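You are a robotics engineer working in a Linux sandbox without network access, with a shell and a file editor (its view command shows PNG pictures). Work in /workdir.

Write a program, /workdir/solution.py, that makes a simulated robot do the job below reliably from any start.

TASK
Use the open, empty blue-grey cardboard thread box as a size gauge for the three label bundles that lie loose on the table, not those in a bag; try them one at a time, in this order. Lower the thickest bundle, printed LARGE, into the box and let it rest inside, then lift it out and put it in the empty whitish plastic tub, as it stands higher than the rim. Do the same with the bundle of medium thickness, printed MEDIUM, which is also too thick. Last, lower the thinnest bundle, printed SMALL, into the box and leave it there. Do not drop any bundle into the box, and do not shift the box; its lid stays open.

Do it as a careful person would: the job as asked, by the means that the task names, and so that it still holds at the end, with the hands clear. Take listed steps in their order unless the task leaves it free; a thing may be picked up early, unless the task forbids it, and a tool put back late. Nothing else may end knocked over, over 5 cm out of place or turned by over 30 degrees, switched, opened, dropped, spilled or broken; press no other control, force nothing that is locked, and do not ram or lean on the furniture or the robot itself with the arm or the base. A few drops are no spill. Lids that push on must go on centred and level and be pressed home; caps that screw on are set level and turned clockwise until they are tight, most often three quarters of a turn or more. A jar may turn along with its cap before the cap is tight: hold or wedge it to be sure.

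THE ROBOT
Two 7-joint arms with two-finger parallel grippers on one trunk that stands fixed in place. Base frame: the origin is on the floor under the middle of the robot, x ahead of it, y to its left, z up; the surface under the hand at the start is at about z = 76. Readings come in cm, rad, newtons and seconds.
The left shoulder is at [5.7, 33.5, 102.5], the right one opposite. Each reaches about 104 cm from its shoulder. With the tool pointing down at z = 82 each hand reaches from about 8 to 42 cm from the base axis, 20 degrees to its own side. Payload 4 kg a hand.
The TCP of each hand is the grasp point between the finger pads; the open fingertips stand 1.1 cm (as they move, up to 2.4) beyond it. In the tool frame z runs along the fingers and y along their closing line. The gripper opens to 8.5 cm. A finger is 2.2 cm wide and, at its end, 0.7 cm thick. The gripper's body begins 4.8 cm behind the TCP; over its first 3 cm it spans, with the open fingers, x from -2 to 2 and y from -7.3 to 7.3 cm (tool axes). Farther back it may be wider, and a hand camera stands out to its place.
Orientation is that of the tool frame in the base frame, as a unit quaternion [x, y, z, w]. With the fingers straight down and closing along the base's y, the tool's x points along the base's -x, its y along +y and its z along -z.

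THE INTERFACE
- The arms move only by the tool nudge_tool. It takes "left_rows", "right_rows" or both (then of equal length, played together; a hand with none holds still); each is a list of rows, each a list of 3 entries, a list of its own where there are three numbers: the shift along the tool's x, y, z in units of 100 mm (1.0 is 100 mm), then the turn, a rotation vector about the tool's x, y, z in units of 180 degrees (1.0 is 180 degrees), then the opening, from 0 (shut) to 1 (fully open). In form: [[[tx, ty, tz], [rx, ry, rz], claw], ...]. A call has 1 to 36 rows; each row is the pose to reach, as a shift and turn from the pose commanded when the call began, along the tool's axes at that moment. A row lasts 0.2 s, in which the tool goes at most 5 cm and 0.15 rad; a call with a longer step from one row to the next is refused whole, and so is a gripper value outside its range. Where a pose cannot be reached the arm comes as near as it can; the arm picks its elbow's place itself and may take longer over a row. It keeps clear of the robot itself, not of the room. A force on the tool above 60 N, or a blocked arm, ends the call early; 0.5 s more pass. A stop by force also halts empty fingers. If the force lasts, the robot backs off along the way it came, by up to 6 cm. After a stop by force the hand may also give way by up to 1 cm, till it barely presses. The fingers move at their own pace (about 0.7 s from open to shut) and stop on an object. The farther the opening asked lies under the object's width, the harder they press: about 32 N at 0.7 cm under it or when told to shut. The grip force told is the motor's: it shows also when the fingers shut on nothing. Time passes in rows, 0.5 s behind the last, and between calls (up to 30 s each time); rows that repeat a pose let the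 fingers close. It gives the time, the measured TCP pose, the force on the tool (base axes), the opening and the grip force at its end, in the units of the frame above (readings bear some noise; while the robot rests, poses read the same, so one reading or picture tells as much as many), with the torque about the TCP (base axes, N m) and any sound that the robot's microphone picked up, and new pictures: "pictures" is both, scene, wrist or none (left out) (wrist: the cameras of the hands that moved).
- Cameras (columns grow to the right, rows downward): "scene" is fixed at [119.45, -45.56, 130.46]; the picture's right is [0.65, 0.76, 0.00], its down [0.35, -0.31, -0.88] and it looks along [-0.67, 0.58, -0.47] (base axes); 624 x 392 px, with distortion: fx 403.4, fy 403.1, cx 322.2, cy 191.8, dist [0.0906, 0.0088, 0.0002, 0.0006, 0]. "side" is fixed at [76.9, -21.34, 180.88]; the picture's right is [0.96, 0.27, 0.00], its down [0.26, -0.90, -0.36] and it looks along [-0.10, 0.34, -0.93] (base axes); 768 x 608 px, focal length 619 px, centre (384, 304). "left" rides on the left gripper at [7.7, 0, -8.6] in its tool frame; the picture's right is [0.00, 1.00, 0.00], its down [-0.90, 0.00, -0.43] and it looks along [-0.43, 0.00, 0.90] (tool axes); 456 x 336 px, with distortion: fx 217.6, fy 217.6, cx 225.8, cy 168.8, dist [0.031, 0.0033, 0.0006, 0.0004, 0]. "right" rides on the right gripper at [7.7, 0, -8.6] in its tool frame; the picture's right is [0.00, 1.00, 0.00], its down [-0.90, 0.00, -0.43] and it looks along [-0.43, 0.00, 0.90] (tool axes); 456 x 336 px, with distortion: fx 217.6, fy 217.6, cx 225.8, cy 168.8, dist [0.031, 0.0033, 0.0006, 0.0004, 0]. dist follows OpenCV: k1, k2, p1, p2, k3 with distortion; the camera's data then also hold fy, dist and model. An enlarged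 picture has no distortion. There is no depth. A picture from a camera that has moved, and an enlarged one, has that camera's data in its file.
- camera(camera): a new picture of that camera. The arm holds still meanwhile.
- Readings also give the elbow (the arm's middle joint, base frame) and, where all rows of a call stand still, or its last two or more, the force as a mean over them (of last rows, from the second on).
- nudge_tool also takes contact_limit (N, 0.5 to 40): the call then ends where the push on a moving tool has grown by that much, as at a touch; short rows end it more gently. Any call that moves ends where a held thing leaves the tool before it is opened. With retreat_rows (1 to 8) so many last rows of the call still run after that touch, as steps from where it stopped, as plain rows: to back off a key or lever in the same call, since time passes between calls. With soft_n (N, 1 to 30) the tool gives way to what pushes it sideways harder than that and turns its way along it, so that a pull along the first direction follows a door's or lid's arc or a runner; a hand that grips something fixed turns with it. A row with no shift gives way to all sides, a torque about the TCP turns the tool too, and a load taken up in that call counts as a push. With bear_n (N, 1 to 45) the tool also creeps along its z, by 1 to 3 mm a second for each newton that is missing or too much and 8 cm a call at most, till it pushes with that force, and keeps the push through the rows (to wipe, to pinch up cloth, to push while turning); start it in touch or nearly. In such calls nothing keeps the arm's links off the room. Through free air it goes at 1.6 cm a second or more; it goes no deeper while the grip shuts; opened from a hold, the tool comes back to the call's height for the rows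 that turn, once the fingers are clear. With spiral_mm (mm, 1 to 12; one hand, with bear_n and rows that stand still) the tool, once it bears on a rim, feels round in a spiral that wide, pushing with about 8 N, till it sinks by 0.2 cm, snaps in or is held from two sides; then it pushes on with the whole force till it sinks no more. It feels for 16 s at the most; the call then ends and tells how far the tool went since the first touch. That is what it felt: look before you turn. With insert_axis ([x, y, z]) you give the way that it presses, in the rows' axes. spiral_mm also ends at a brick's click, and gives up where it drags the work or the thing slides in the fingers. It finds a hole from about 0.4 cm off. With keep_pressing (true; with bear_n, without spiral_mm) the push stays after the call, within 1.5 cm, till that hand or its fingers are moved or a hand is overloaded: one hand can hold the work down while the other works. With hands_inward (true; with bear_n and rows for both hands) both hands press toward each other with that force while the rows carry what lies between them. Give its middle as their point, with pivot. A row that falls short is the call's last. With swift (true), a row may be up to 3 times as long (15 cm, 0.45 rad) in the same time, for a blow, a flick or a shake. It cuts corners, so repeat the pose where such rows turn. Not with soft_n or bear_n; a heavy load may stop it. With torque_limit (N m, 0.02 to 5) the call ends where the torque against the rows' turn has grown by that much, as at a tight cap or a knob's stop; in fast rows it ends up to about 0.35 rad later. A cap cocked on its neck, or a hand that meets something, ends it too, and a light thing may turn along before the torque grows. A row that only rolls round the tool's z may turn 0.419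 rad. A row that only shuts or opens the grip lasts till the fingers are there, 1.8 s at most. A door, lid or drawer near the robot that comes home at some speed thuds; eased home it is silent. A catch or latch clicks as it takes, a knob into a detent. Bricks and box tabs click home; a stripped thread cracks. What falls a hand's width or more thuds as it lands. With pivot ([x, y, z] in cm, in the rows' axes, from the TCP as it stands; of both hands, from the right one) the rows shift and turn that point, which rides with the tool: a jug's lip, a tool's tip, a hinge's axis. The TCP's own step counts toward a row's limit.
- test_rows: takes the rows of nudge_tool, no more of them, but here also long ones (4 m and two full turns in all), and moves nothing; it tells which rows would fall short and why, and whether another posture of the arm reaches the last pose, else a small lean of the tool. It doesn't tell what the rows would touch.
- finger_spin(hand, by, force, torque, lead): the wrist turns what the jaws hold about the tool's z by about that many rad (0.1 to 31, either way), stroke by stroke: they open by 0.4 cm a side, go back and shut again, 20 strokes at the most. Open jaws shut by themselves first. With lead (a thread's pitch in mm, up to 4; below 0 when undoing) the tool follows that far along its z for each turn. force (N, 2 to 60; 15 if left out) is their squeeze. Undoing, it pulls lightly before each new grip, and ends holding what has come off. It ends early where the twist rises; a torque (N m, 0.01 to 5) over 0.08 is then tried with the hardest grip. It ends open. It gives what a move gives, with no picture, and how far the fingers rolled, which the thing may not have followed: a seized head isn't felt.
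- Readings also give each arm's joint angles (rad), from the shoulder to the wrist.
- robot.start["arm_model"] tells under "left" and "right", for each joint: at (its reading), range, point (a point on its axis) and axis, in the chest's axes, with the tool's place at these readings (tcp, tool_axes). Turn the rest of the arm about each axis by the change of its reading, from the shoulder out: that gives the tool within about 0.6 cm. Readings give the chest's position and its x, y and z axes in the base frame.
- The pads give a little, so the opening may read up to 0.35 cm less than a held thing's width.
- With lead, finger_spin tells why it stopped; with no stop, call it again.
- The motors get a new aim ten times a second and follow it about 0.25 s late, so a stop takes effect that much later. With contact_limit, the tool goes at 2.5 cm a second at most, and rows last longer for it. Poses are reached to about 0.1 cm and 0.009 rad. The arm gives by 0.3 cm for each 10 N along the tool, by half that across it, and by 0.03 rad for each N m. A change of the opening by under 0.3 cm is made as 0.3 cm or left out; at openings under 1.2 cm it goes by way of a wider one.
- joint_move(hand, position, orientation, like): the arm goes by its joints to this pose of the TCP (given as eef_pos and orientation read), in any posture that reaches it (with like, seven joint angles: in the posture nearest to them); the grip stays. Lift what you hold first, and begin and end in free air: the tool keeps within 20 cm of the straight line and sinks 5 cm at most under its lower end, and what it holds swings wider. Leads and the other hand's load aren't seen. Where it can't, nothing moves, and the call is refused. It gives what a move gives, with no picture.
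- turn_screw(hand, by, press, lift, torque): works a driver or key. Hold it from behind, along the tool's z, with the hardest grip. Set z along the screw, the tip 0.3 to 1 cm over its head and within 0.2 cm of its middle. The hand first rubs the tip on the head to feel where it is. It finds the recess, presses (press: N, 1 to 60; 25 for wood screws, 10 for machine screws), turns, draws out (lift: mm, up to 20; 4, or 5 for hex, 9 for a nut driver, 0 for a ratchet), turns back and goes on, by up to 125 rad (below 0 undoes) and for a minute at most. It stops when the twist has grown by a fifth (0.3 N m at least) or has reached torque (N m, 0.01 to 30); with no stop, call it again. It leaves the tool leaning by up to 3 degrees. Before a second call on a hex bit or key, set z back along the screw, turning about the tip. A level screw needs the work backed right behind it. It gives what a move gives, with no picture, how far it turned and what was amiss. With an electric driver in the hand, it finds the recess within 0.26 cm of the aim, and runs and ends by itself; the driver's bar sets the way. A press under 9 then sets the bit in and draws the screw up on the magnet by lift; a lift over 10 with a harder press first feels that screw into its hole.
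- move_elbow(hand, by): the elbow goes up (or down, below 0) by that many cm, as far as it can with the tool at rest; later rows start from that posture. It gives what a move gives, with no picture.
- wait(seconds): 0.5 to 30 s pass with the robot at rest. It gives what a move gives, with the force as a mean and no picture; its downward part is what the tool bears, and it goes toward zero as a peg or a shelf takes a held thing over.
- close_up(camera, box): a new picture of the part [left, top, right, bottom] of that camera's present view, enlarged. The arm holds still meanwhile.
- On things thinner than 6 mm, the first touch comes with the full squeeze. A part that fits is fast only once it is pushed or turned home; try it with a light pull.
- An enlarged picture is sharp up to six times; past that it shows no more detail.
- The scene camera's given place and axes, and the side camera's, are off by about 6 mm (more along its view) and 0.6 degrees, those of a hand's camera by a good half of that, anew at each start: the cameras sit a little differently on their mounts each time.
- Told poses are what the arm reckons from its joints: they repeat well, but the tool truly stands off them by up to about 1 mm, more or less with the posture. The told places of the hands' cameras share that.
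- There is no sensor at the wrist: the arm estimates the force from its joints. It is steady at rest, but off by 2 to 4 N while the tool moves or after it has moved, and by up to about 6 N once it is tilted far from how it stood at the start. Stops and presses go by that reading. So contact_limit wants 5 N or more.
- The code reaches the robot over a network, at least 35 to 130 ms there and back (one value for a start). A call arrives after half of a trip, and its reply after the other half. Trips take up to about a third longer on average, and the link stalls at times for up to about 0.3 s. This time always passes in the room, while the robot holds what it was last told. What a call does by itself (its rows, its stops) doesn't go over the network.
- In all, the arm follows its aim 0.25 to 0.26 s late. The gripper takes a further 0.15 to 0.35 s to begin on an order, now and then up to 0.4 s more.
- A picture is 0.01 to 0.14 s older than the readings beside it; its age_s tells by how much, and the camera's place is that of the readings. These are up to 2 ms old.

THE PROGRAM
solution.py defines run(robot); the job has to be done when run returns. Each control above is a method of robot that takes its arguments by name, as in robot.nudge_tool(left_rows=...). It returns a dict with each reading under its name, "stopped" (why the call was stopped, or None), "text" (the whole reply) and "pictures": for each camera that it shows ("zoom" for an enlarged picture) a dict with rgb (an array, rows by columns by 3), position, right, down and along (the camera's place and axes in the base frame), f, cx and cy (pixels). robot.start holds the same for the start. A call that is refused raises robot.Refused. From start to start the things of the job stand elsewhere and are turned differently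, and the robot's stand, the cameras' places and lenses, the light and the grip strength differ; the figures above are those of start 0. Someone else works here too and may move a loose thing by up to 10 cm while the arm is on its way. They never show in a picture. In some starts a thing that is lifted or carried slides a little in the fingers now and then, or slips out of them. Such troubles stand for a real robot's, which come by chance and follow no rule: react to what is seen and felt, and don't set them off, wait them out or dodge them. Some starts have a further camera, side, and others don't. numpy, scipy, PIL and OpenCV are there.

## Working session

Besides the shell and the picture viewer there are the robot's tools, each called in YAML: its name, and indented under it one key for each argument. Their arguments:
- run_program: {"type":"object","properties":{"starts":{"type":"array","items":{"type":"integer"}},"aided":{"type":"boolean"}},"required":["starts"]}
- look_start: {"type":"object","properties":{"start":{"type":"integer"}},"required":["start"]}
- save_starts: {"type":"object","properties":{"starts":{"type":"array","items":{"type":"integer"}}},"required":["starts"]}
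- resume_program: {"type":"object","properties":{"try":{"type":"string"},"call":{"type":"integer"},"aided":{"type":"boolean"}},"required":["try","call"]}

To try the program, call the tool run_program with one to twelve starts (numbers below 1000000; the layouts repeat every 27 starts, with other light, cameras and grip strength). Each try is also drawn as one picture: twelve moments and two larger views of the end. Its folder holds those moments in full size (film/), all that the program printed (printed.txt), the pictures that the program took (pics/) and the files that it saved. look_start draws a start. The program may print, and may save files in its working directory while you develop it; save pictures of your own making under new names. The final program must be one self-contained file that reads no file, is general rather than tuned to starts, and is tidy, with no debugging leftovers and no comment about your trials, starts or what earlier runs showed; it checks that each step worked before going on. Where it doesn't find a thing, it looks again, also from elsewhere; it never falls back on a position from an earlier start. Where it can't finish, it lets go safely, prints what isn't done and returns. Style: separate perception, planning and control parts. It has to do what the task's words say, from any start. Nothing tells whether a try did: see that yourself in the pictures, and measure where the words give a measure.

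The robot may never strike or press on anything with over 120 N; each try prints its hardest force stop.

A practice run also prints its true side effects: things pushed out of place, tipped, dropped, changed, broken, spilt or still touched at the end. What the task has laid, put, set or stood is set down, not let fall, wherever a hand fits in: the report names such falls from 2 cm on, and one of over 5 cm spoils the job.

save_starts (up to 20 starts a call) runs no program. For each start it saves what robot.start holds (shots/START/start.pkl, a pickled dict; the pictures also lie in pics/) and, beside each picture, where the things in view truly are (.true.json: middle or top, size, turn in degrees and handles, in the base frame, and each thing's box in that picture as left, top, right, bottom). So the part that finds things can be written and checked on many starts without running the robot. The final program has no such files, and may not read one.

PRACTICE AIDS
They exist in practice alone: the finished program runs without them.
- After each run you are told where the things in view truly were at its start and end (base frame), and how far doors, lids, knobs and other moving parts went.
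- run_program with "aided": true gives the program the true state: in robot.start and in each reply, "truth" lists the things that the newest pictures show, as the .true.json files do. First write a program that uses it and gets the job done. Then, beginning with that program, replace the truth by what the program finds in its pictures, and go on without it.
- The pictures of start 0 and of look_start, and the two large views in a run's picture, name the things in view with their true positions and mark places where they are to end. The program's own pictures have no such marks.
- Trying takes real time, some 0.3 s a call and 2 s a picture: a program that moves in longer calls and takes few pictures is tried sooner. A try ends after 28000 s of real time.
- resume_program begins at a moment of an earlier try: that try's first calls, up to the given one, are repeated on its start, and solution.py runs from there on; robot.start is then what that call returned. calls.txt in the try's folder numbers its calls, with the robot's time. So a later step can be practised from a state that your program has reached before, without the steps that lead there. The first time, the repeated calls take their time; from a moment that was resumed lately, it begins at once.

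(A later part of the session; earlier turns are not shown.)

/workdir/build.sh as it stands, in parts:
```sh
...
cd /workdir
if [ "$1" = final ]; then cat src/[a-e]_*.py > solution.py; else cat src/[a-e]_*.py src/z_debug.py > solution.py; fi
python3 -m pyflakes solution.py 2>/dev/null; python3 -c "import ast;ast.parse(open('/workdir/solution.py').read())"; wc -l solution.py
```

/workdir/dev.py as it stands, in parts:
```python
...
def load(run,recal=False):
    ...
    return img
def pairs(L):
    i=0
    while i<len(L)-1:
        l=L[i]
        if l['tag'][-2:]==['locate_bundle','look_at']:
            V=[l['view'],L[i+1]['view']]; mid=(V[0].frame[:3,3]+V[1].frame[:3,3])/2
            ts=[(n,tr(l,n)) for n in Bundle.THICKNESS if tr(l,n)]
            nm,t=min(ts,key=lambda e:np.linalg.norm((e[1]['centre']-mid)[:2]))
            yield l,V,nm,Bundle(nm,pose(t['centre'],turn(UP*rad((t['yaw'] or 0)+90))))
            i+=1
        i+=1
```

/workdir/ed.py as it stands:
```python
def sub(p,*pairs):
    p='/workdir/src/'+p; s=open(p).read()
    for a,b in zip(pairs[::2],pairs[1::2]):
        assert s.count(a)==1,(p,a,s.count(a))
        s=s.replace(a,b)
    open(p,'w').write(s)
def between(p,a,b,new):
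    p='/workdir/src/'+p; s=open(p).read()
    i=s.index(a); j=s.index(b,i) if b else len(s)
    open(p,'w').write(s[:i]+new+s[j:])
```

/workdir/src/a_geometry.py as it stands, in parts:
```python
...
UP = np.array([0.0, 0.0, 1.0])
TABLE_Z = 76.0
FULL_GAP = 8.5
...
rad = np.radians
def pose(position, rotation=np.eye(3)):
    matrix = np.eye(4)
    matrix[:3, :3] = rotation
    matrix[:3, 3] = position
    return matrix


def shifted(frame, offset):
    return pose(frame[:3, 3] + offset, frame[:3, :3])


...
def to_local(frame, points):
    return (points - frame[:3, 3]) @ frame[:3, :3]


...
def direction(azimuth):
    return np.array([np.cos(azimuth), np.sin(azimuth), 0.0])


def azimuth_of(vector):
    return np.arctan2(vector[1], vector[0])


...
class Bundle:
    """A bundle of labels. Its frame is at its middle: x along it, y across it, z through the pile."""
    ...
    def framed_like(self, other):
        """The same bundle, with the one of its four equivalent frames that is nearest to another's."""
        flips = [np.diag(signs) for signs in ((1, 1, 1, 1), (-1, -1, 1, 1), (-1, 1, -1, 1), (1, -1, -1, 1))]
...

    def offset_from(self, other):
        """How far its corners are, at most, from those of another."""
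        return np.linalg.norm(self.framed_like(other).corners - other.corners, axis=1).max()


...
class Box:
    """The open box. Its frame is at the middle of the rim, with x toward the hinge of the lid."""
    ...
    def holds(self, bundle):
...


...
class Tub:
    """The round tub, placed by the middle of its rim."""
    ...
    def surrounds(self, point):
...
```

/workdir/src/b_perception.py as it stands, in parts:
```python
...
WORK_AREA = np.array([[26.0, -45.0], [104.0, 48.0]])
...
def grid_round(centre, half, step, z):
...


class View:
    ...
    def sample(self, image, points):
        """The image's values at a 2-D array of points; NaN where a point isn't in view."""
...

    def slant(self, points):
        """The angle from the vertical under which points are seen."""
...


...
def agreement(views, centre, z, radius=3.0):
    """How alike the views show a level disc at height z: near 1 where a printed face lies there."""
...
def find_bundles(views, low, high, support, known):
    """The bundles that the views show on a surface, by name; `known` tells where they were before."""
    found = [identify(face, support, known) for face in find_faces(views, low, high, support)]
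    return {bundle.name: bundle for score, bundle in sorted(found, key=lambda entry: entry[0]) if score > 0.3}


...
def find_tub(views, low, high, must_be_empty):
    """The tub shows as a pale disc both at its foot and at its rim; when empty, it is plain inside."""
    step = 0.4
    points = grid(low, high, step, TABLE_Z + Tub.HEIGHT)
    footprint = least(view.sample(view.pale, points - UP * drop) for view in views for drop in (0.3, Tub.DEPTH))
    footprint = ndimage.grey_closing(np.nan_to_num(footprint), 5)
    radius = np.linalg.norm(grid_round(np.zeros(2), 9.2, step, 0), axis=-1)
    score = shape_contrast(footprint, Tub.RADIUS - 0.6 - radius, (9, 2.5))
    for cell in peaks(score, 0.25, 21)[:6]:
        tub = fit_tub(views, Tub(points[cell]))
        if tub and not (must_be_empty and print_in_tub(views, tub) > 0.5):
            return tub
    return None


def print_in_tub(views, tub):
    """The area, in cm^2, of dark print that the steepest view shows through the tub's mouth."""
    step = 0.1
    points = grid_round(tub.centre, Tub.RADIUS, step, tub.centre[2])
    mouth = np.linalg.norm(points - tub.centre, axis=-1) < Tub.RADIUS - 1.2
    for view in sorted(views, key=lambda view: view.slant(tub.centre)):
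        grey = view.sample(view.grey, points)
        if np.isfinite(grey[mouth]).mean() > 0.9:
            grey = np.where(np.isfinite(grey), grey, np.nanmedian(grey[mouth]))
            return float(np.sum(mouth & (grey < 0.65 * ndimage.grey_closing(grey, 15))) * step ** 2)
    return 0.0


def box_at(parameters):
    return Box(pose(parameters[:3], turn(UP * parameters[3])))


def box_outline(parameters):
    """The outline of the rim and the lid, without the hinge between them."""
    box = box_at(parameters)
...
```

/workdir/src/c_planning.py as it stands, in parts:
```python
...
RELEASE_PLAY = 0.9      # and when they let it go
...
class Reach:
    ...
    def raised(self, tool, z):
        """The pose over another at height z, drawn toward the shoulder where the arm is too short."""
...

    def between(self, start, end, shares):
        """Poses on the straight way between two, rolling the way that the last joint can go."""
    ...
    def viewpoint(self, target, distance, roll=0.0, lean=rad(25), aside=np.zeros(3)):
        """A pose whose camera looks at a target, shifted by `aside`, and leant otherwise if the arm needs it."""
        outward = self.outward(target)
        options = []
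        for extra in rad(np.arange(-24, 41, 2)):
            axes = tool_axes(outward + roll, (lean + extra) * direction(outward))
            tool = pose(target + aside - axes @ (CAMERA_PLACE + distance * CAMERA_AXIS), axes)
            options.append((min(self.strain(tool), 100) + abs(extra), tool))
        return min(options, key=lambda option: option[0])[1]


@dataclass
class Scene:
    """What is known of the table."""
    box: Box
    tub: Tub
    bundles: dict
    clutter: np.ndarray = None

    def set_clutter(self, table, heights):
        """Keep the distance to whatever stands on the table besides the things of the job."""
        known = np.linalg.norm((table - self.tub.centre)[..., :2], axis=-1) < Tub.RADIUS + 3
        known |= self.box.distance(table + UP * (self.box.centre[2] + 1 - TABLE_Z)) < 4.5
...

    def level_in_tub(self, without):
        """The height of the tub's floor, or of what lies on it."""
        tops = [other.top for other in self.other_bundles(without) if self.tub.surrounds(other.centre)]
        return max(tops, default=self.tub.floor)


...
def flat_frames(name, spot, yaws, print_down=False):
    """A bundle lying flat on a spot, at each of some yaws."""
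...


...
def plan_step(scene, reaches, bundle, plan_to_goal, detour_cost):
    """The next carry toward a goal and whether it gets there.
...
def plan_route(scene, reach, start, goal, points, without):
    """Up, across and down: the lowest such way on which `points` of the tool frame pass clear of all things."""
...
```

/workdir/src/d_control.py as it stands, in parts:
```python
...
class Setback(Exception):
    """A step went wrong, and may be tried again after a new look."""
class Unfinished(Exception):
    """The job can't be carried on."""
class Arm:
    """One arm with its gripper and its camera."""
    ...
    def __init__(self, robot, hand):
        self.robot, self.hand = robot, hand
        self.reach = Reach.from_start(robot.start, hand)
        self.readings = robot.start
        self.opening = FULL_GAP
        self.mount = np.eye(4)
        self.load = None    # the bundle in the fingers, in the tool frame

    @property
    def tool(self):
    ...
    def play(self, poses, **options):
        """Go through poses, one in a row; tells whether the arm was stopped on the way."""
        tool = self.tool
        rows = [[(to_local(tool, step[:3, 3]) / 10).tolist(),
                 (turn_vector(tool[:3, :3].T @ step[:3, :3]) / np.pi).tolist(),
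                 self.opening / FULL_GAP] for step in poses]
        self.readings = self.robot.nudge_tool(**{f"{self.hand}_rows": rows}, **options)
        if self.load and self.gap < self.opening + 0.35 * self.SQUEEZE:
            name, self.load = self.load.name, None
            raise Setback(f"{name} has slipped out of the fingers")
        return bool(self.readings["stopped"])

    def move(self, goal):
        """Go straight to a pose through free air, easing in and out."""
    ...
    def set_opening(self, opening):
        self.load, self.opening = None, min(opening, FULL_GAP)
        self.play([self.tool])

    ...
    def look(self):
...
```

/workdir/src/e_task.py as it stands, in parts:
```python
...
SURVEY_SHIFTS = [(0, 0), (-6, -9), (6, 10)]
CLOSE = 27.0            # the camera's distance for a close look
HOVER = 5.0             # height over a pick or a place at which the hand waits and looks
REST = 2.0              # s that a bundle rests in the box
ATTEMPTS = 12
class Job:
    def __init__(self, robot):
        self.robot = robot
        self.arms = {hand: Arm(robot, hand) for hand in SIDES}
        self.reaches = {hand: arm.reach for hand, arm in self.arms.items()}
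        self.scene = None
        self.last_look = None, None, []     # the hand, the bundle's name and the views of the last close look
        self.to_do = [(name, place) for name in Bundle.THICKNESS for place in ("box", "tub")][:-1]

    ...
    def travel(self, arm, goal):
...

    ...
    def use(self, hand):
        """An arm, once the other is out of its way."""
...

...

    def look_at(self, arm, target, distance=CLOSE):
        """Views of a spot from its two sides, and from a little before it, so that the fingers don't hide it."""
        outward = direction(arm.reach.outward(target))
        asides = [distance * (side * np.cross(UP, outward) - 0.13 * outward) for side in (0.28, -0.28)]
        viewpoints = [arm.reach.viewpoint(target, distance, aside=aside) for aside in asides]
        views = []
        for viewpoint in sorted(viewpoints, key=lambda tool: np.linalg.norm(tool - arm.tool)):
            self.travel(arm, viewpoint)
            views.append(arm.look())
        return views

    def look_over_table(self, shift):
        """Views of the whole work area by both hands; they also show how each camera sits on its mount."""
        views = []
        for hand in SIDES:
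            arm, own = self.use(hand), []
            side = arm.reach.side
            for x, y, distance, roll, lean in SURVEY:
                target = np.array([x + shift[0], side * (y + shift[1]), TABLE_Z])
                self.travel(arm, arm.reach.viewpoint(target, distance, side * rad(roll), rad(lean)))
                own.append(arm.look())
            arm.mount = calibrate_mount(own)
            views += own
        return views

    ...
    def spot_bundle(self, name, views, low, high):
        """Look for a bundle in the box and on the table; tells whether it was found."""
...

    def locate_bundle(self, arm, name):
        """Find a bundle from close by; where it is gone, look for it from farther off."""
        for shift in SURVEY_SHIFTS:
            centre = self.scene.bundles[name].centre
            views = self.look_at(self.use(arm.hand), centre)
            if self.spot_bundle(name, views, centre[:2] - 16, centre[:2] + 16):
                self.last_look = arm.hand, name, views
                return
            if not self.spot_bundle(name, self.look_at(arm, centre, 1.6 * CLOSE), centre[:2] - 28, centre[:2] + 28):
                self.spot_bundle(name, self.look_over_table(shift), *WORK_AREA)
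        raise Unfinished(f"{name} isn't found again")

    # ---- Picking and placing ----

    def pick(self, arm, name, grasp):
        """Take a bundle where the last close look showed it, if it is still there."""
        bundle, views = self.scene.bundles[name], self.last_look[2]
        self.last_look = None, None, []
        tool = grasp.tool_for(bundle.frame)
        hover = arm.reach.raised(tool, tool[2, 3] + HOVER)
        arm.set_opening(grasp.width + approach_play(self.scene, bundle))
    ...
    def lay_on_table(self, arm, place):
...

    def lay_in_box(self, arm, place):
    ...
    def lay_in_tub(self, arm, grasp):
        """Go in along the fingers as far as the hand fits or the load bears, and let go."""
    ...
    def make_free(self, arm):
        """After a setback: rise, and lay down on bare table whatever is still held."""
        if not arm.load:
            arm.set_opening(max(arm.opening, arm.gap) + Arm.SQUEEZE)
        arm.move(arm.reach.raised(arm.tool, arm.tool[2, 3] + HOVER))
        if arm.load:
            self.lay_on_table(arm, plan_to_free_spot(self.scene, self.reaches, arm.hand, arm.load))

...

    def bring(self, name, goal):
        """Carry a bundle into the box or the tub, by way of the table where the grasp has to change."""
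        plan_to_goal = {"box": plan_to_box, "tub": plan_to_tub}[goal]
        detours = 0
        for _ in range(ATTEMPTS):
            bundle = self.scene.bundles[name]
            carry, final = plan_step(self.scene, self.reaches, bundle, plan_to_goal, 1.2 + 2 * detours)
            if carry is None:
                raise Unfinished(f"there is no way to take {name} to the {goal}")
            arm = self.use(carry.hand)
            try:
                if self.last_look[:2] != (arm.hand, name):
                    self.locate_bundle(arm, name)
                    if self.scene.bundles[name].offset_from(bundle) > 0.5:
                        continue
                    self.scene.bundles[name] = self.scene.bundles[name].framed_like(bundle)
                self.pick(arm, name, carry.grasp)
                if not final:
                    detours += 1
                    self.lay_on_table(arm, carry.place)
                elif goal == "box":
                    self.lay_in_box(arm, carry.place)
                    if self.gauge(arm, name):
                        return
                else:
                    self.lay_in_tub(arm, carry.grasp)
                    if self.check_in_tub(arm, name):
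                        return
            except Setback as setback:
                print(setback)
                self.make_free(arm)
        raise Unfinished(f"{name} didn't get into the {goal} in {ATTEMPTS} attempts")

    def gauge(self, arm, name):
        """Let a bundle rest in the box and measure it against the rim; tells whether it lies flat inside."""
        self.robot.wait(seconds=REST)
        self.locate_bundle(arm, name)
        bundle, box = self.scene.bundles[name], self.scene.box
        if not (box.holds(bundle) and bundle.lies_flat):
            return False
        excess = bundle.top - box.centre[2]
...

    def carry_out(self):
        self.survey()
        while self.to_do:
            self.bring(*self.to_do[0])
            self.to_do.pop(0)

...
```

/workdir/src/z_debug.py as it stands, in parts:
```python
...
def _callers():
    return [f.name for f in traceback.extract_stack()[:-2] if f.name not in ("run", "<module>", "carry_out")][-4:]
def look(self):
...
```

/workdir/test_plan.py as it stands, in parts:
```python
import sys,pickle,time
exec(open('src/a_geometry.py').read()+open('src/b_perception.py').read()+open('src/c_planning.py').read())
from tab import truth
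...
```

View /workdir/v/a.png

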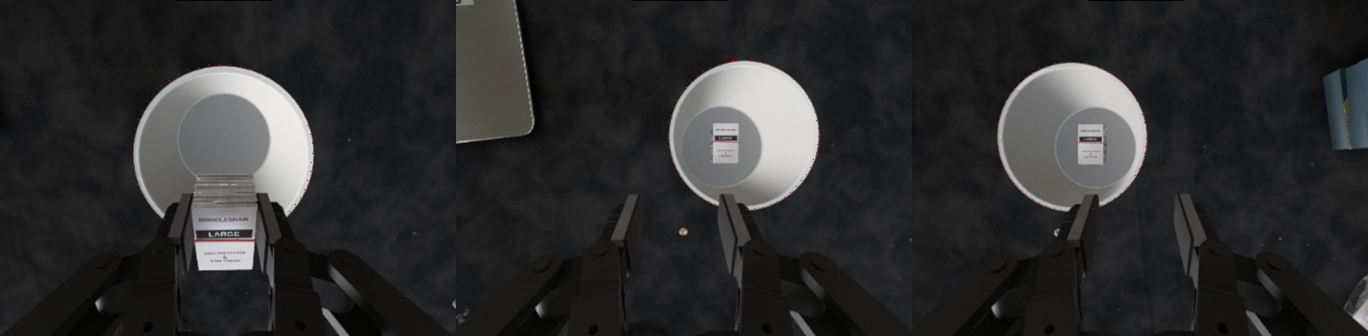

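```bash
cd /workdir; python3 - <<'E'
import sys; sys.path.insert(0,'/workdir')
from ed import *
between('b_perception.py','def print_in_tub','def box_at','''def print_in_tub(views, tub):
    """The print that shows through the tub's mouth: its area in cm^2, and where the largest mark lies."""
    step = 0.1
    points = grid_round(tub.centre, Tub.RADIUS, step, tub.centre[2])
    mouth = np.linalg.norm(points - tub.centre, axis=-1) < Tub.RADIUS - 1.2
    view = min(views, key=lambda view: view.slant(tub.centre) + np.isnan(view.sample(view.grey, points)[mouth]).mean())
    green = view.sample(view.rgb[..., 1], points)
    known = np.isfinite(green)
    green = np.where(known, green, np.median(green[known]) if known.any() else 1)
    marks = mouth & known & (green < 0.7 * ndimage.grey_closing(green, 15))
    if not marks.any():
        return 0.0, tub.centre
    density = ndimage.gaussian_filter(marks.astype(float), 6)
    ray = points[np.unravel_index(density.argmax(), density.shape)] - view.frame[:3, 3]
    spots = [view.frame[:3, 3] + ray * (z - view.frame[2, 3]) / ray[2] for z in tub.floor + np.arange(1.2, 10, 0.1)]
    return marks.sum() * step ** 2, max(spots, key=lambda spot: agreement(views, spot, spot[2], 1.6))


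''')
sub('b_perception.py','print_in_tub(views, tub) > 0.5','print_in_tub(views, tub)[0] > 0.5','if score > 0.3}','if score > 0.25}')
between('e_task.py','    def look_at','    def look_over_table','''    def look_at(self, arm, target, distance=CLOSE):
        """Views of a spot from three directions."""
        viewpoints = [plan_route(self.scene, arm.reach, tool, tool, arm.points, None)[0]
                      for tool in arm.reach.viewpoints_round(target, distance)]
        if np.linalg.norm(viewpoints[0] - arm.tool) > np.linalg.norm(viewpoints[-1] - arm.tool):
            viewpoints.reverse()
        views = []
        for viewpoint in viewpoints:
            self.travel(arm, viewpoint)
            views.append(arm.look())
        return views

''')
sub('c_planning.py','''        return min(options, key=lambda option: option[0])[1]


@dataclass
class Scene''','''        return min(options, key=lambda option: option[0])[1]

    def viewpoints_round(self, target, distance):
        """Looks from the left, from before or beyond, and from the right; none has the target behind the fingers."""
        outward = direction(self.outward(target))
        left, back = 0.28 * distance * np.cross(UP, outward), -0.13 * distance * outward
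        far = np.linalg.norm((target - self.shoulder)[:2]) > 62
        return [self.viewpoint(target, distance, aside=back + left),
                self.viewpoint(target, distance, lean=rad(42 if far else 0), aside=back),
                self.viewpoint(target, distance, aside=back - left)]


@dataclass
class Scene''')
between('e_task.py','    def locate_bundle','    # ---- Picking','''    def locate_bundle(self, arm, name):
        """Find a bundle from close by; where it is gone, look for it from farther off. Tells if it was found."""
        for shift in SURVEY_SHIFTS:
            centre = self.scene.bundles[name].centre
            views = self.look_at(self.use(arm.hand), centre)
            if self.spot_bundle(name, views, centre[:2] - 16, centre[:2] + 16):
                self.last_look = arm.hand, name, views
                return True
            if not self.spot_bundle(name, self.look_at(arm, centre, 1.5 * CLOSE), centre[:2] - 28, centre[:2] + 28):
                self.spot_bundle(name, self.look_over_table(shift), *WORK_AREA)
        return False

''')
between('e_task.py','    def bring','    def carry_out','''    def bring(self, name, goal):
        """Carry a bundle into the box or the tub, by way of the table where the grasp has to change."""
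        plan_to_goal = {"box": plan_to_box, "tub": plan_to_tub}[goal]
        detours = 0
        for _ in range(ATTEMPTS):
            bundle = self.scene.bundles[name]
            carry, final = plan_step(self.scene, self.reaches, bundle, plan_to_goal, 1.2 + 2 * detours)
            if carry is None:
                raise Unfinished(f"there is no way to take {name} to the {goal}")
            arm = self.use(carry.hand)
            try:
                if self.last_look[:2] != (arm.hand, name):
                    if not self.locate_bundle(arm, name):
                        raise Unfinished(f"{name} isn't found again")
                    if self.scene.bundles[name].offset_from(bundle) > 0.6:
                        continue
                    self.scene.bundles[name] = self.scene.bundles[name].framed_like(bundle)
                self.pick(arm, name, carry.grasp)
                if not final:
                    detours += 1
                    self.lay_on_table(arm, carry.place)
                elif goal == "tub":
                    self.lay_in_tub(arm, carry.grasp)
                else:
                    self.lay_in_box(arm, carry.place)
                    if self.gauge(arm, name):
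                        return
            except Setback as setback:
                print(setback)
                self.make_free(arm)
            if goal == "tub" and self.has_landed_in_tub(arm, name):
                return
        raise Unfinished(f"{name} didn't get into the {goal} in {ATTEMPTS} attempts")

    def gauge(self, arm, name):
        """Let a bundle rest in the box and measure it against the rim; tells whether it lies flat inside."""
        self.robot.wait(seconds=REST)
        if not self.locate_bundle(arm, name):
            raise Unfinished(f"{name} isn't seen in the box")
        bundle, box = self.scene.bundles[name], self.scene.box
        if not (box.holds(bundle) and bundle.lies_flat):
            return False
        excess = bundle.top - box.centre[2]
        print(f"{name} rests in the box, its top {abs(excess):.1f} cm {'above' if excess > 0 else 'below'} the rim")
        return True

    def has_landed_in_tub(self, arm, name):
        """Whether a bundle that left the hand at the tub is in it: new print shows there, or it is nowhere else."""
        scene = self.scene
        if np.linalg.norm((scene.bundles[name].centre - scene.tub.centre)[:2]) > Tub.RADIUS + 2:
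            return False
        area, mark = print_in_tub(self.look_at(arm, scene.tub.centre, 22), scene.tub)
        changed = area > self.print_area + 0.4 or (area > 0.4 and mark[2] > scene.level_in_tub(name) + 1.2)
        if not changed and self.locate_bundle(arm, name):
            return False
        self.print_area = area
        thickness = Bundle.THICKNESS[name]
        top = np.clip(mark[2] - scene.tub.floor, thickness, thickness + 3.2) + scene.tub.floor
        scene.bundles[name] = Bundle(name, pose(np.append(mark[:2], top - thickness / 2)))
        print(f"{name} lies in the tub", area, mark)
        return True

''')
sub('e_task.py','''        self.to_do = [''','''        self.print_area = 0.0               # how much print the tub showed when last looked into
        self.to_do = [''',
'''        if not arm.load:
            arm.set_opening(max(arm.opening, arm.gap) + Arm.SQUEEZE)
        arm.move(arm.reach.raised(arm.tool, arm.tool[2, 3] + HOVER))
''','''        if arm.lost:
            self.scene.bundles[arm.lost.name] = self.scene.fallen(arm.lost)
        if not arm.load:
            arm.set_opening(max(arm.opening, arm.gap) + RELEASE_PLAY)
        if self.scene.tub.surrounds(arm.tool[:3, 3] - 2.5 * UP):
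            arm.move(shifted(arm.tool, -12 * arm.tool[:3, 2]))
        else:
            arm.move(arm.reach.raised(arm.tool, arm.tool[2, 3] + HOVER))
''')
sub('d_control.py','''        self.load = None    # the bundle in the fingers, in the tool frame
''','''        self.load = None    # the bundle in the fingers, in the tool frame
        self.lost = None    # the bundle that has just slipped out, where it was then
''','''            name, self.load = self.load.name, None
            raise Setback(f"{name} has slipped out of the fingers")''','''            self.lost, self.load = self.carried, None
            raise Setback(f"{self.lost.name} has slipped out of the fingers")''',
'self.load, self.opening = None, min(opening, FULL_GAP)','self.load, self.lost, self.opening = None, None, min(opening, FULL_GAP)')
sub('c_planning.py','''    def level_in_tub(self, without):''','''    def fallen(self, bundle):
        """Where to look first for a bundle that has fallen: straight under where it was."""
        over_box = np.all(np.abs(to_local(self.box.frame, bundle.centre)[:2]) < [Box.HALF_LENGTH, Box.HALF_WIDTH])
        spot = np.append(bundle.centre[:2], self.box.floor if over_box else TABLE_Z)
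        return Bundle(bundle.name, flat_frames(bundle.name, spot, [azimuth_of(bundle.frame[:3, 0])])[0])

    def level_in_tub(self, without):''')
sub('z_debug.py','''f.name not in ("run", "<module>", "carry_out")''','''f.name not in ("run", "<module>", "carry_out", "_run_code", "_run_module_as_main", "run_path", "_run_module_code")''')
s=open('dev.py').read()
s=s.replace("V=[l['view'],L[i+1]['view']]; mid=(V[0].frame[:3,3]+V[1].frame[:3,3])/2","V=[x['view'] for x in L[i:i+NV]]; mid=(V[0].frame[:3,3]+V[-1].frame[:3,3])/2").replace("def pairs(L):","def pairs(L,NV=3):").replace("            i+=1\n        i+=1","            i+=NV-1\n        i+=1")
open('dev.py','w').write(s)
E
cat > /tmp/a.py <<'E'
import sys; sys.path.insert(0,'/workdir')
from dev import *
L=load('009_start0')
tub=Tub(np.array([81.1,24.9,87.8]))
print(print_in_tub([L[i]['view'] for i in (88,89)],tub),print_in_tub([L[i]['view'] for i in range(10)],tub))
for run in ('009_start0','009_start1','009_start2'):
    L=load(run); V=[l['view'] for l in L[:10]]; t=find_tub(V,*WORK_AREA,True); print(t,print_in_tub(V,t))
E
python3 /tmp/a.py; ./build.sh
```

```text
(np.float64(2.1000000000000005), array([81.87, 24.95, 79.6 ])) (0.0, array([81.1, 24.9, 87.8]))
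Tub(centre=array([80.97, 24.83, 87.82])) (0.0, array([80.97, 24.83, 87.82]))
Tub(centre=array([87.25,  6.39, 87.8 ])) (0.0, array([87.25,  6.39, 87.8 ]))
Tub(centre=array([59.02, 15.61, 87.89])) (0.0, array([59.02, 15.61, 87.89]))
1460 solution.py
```

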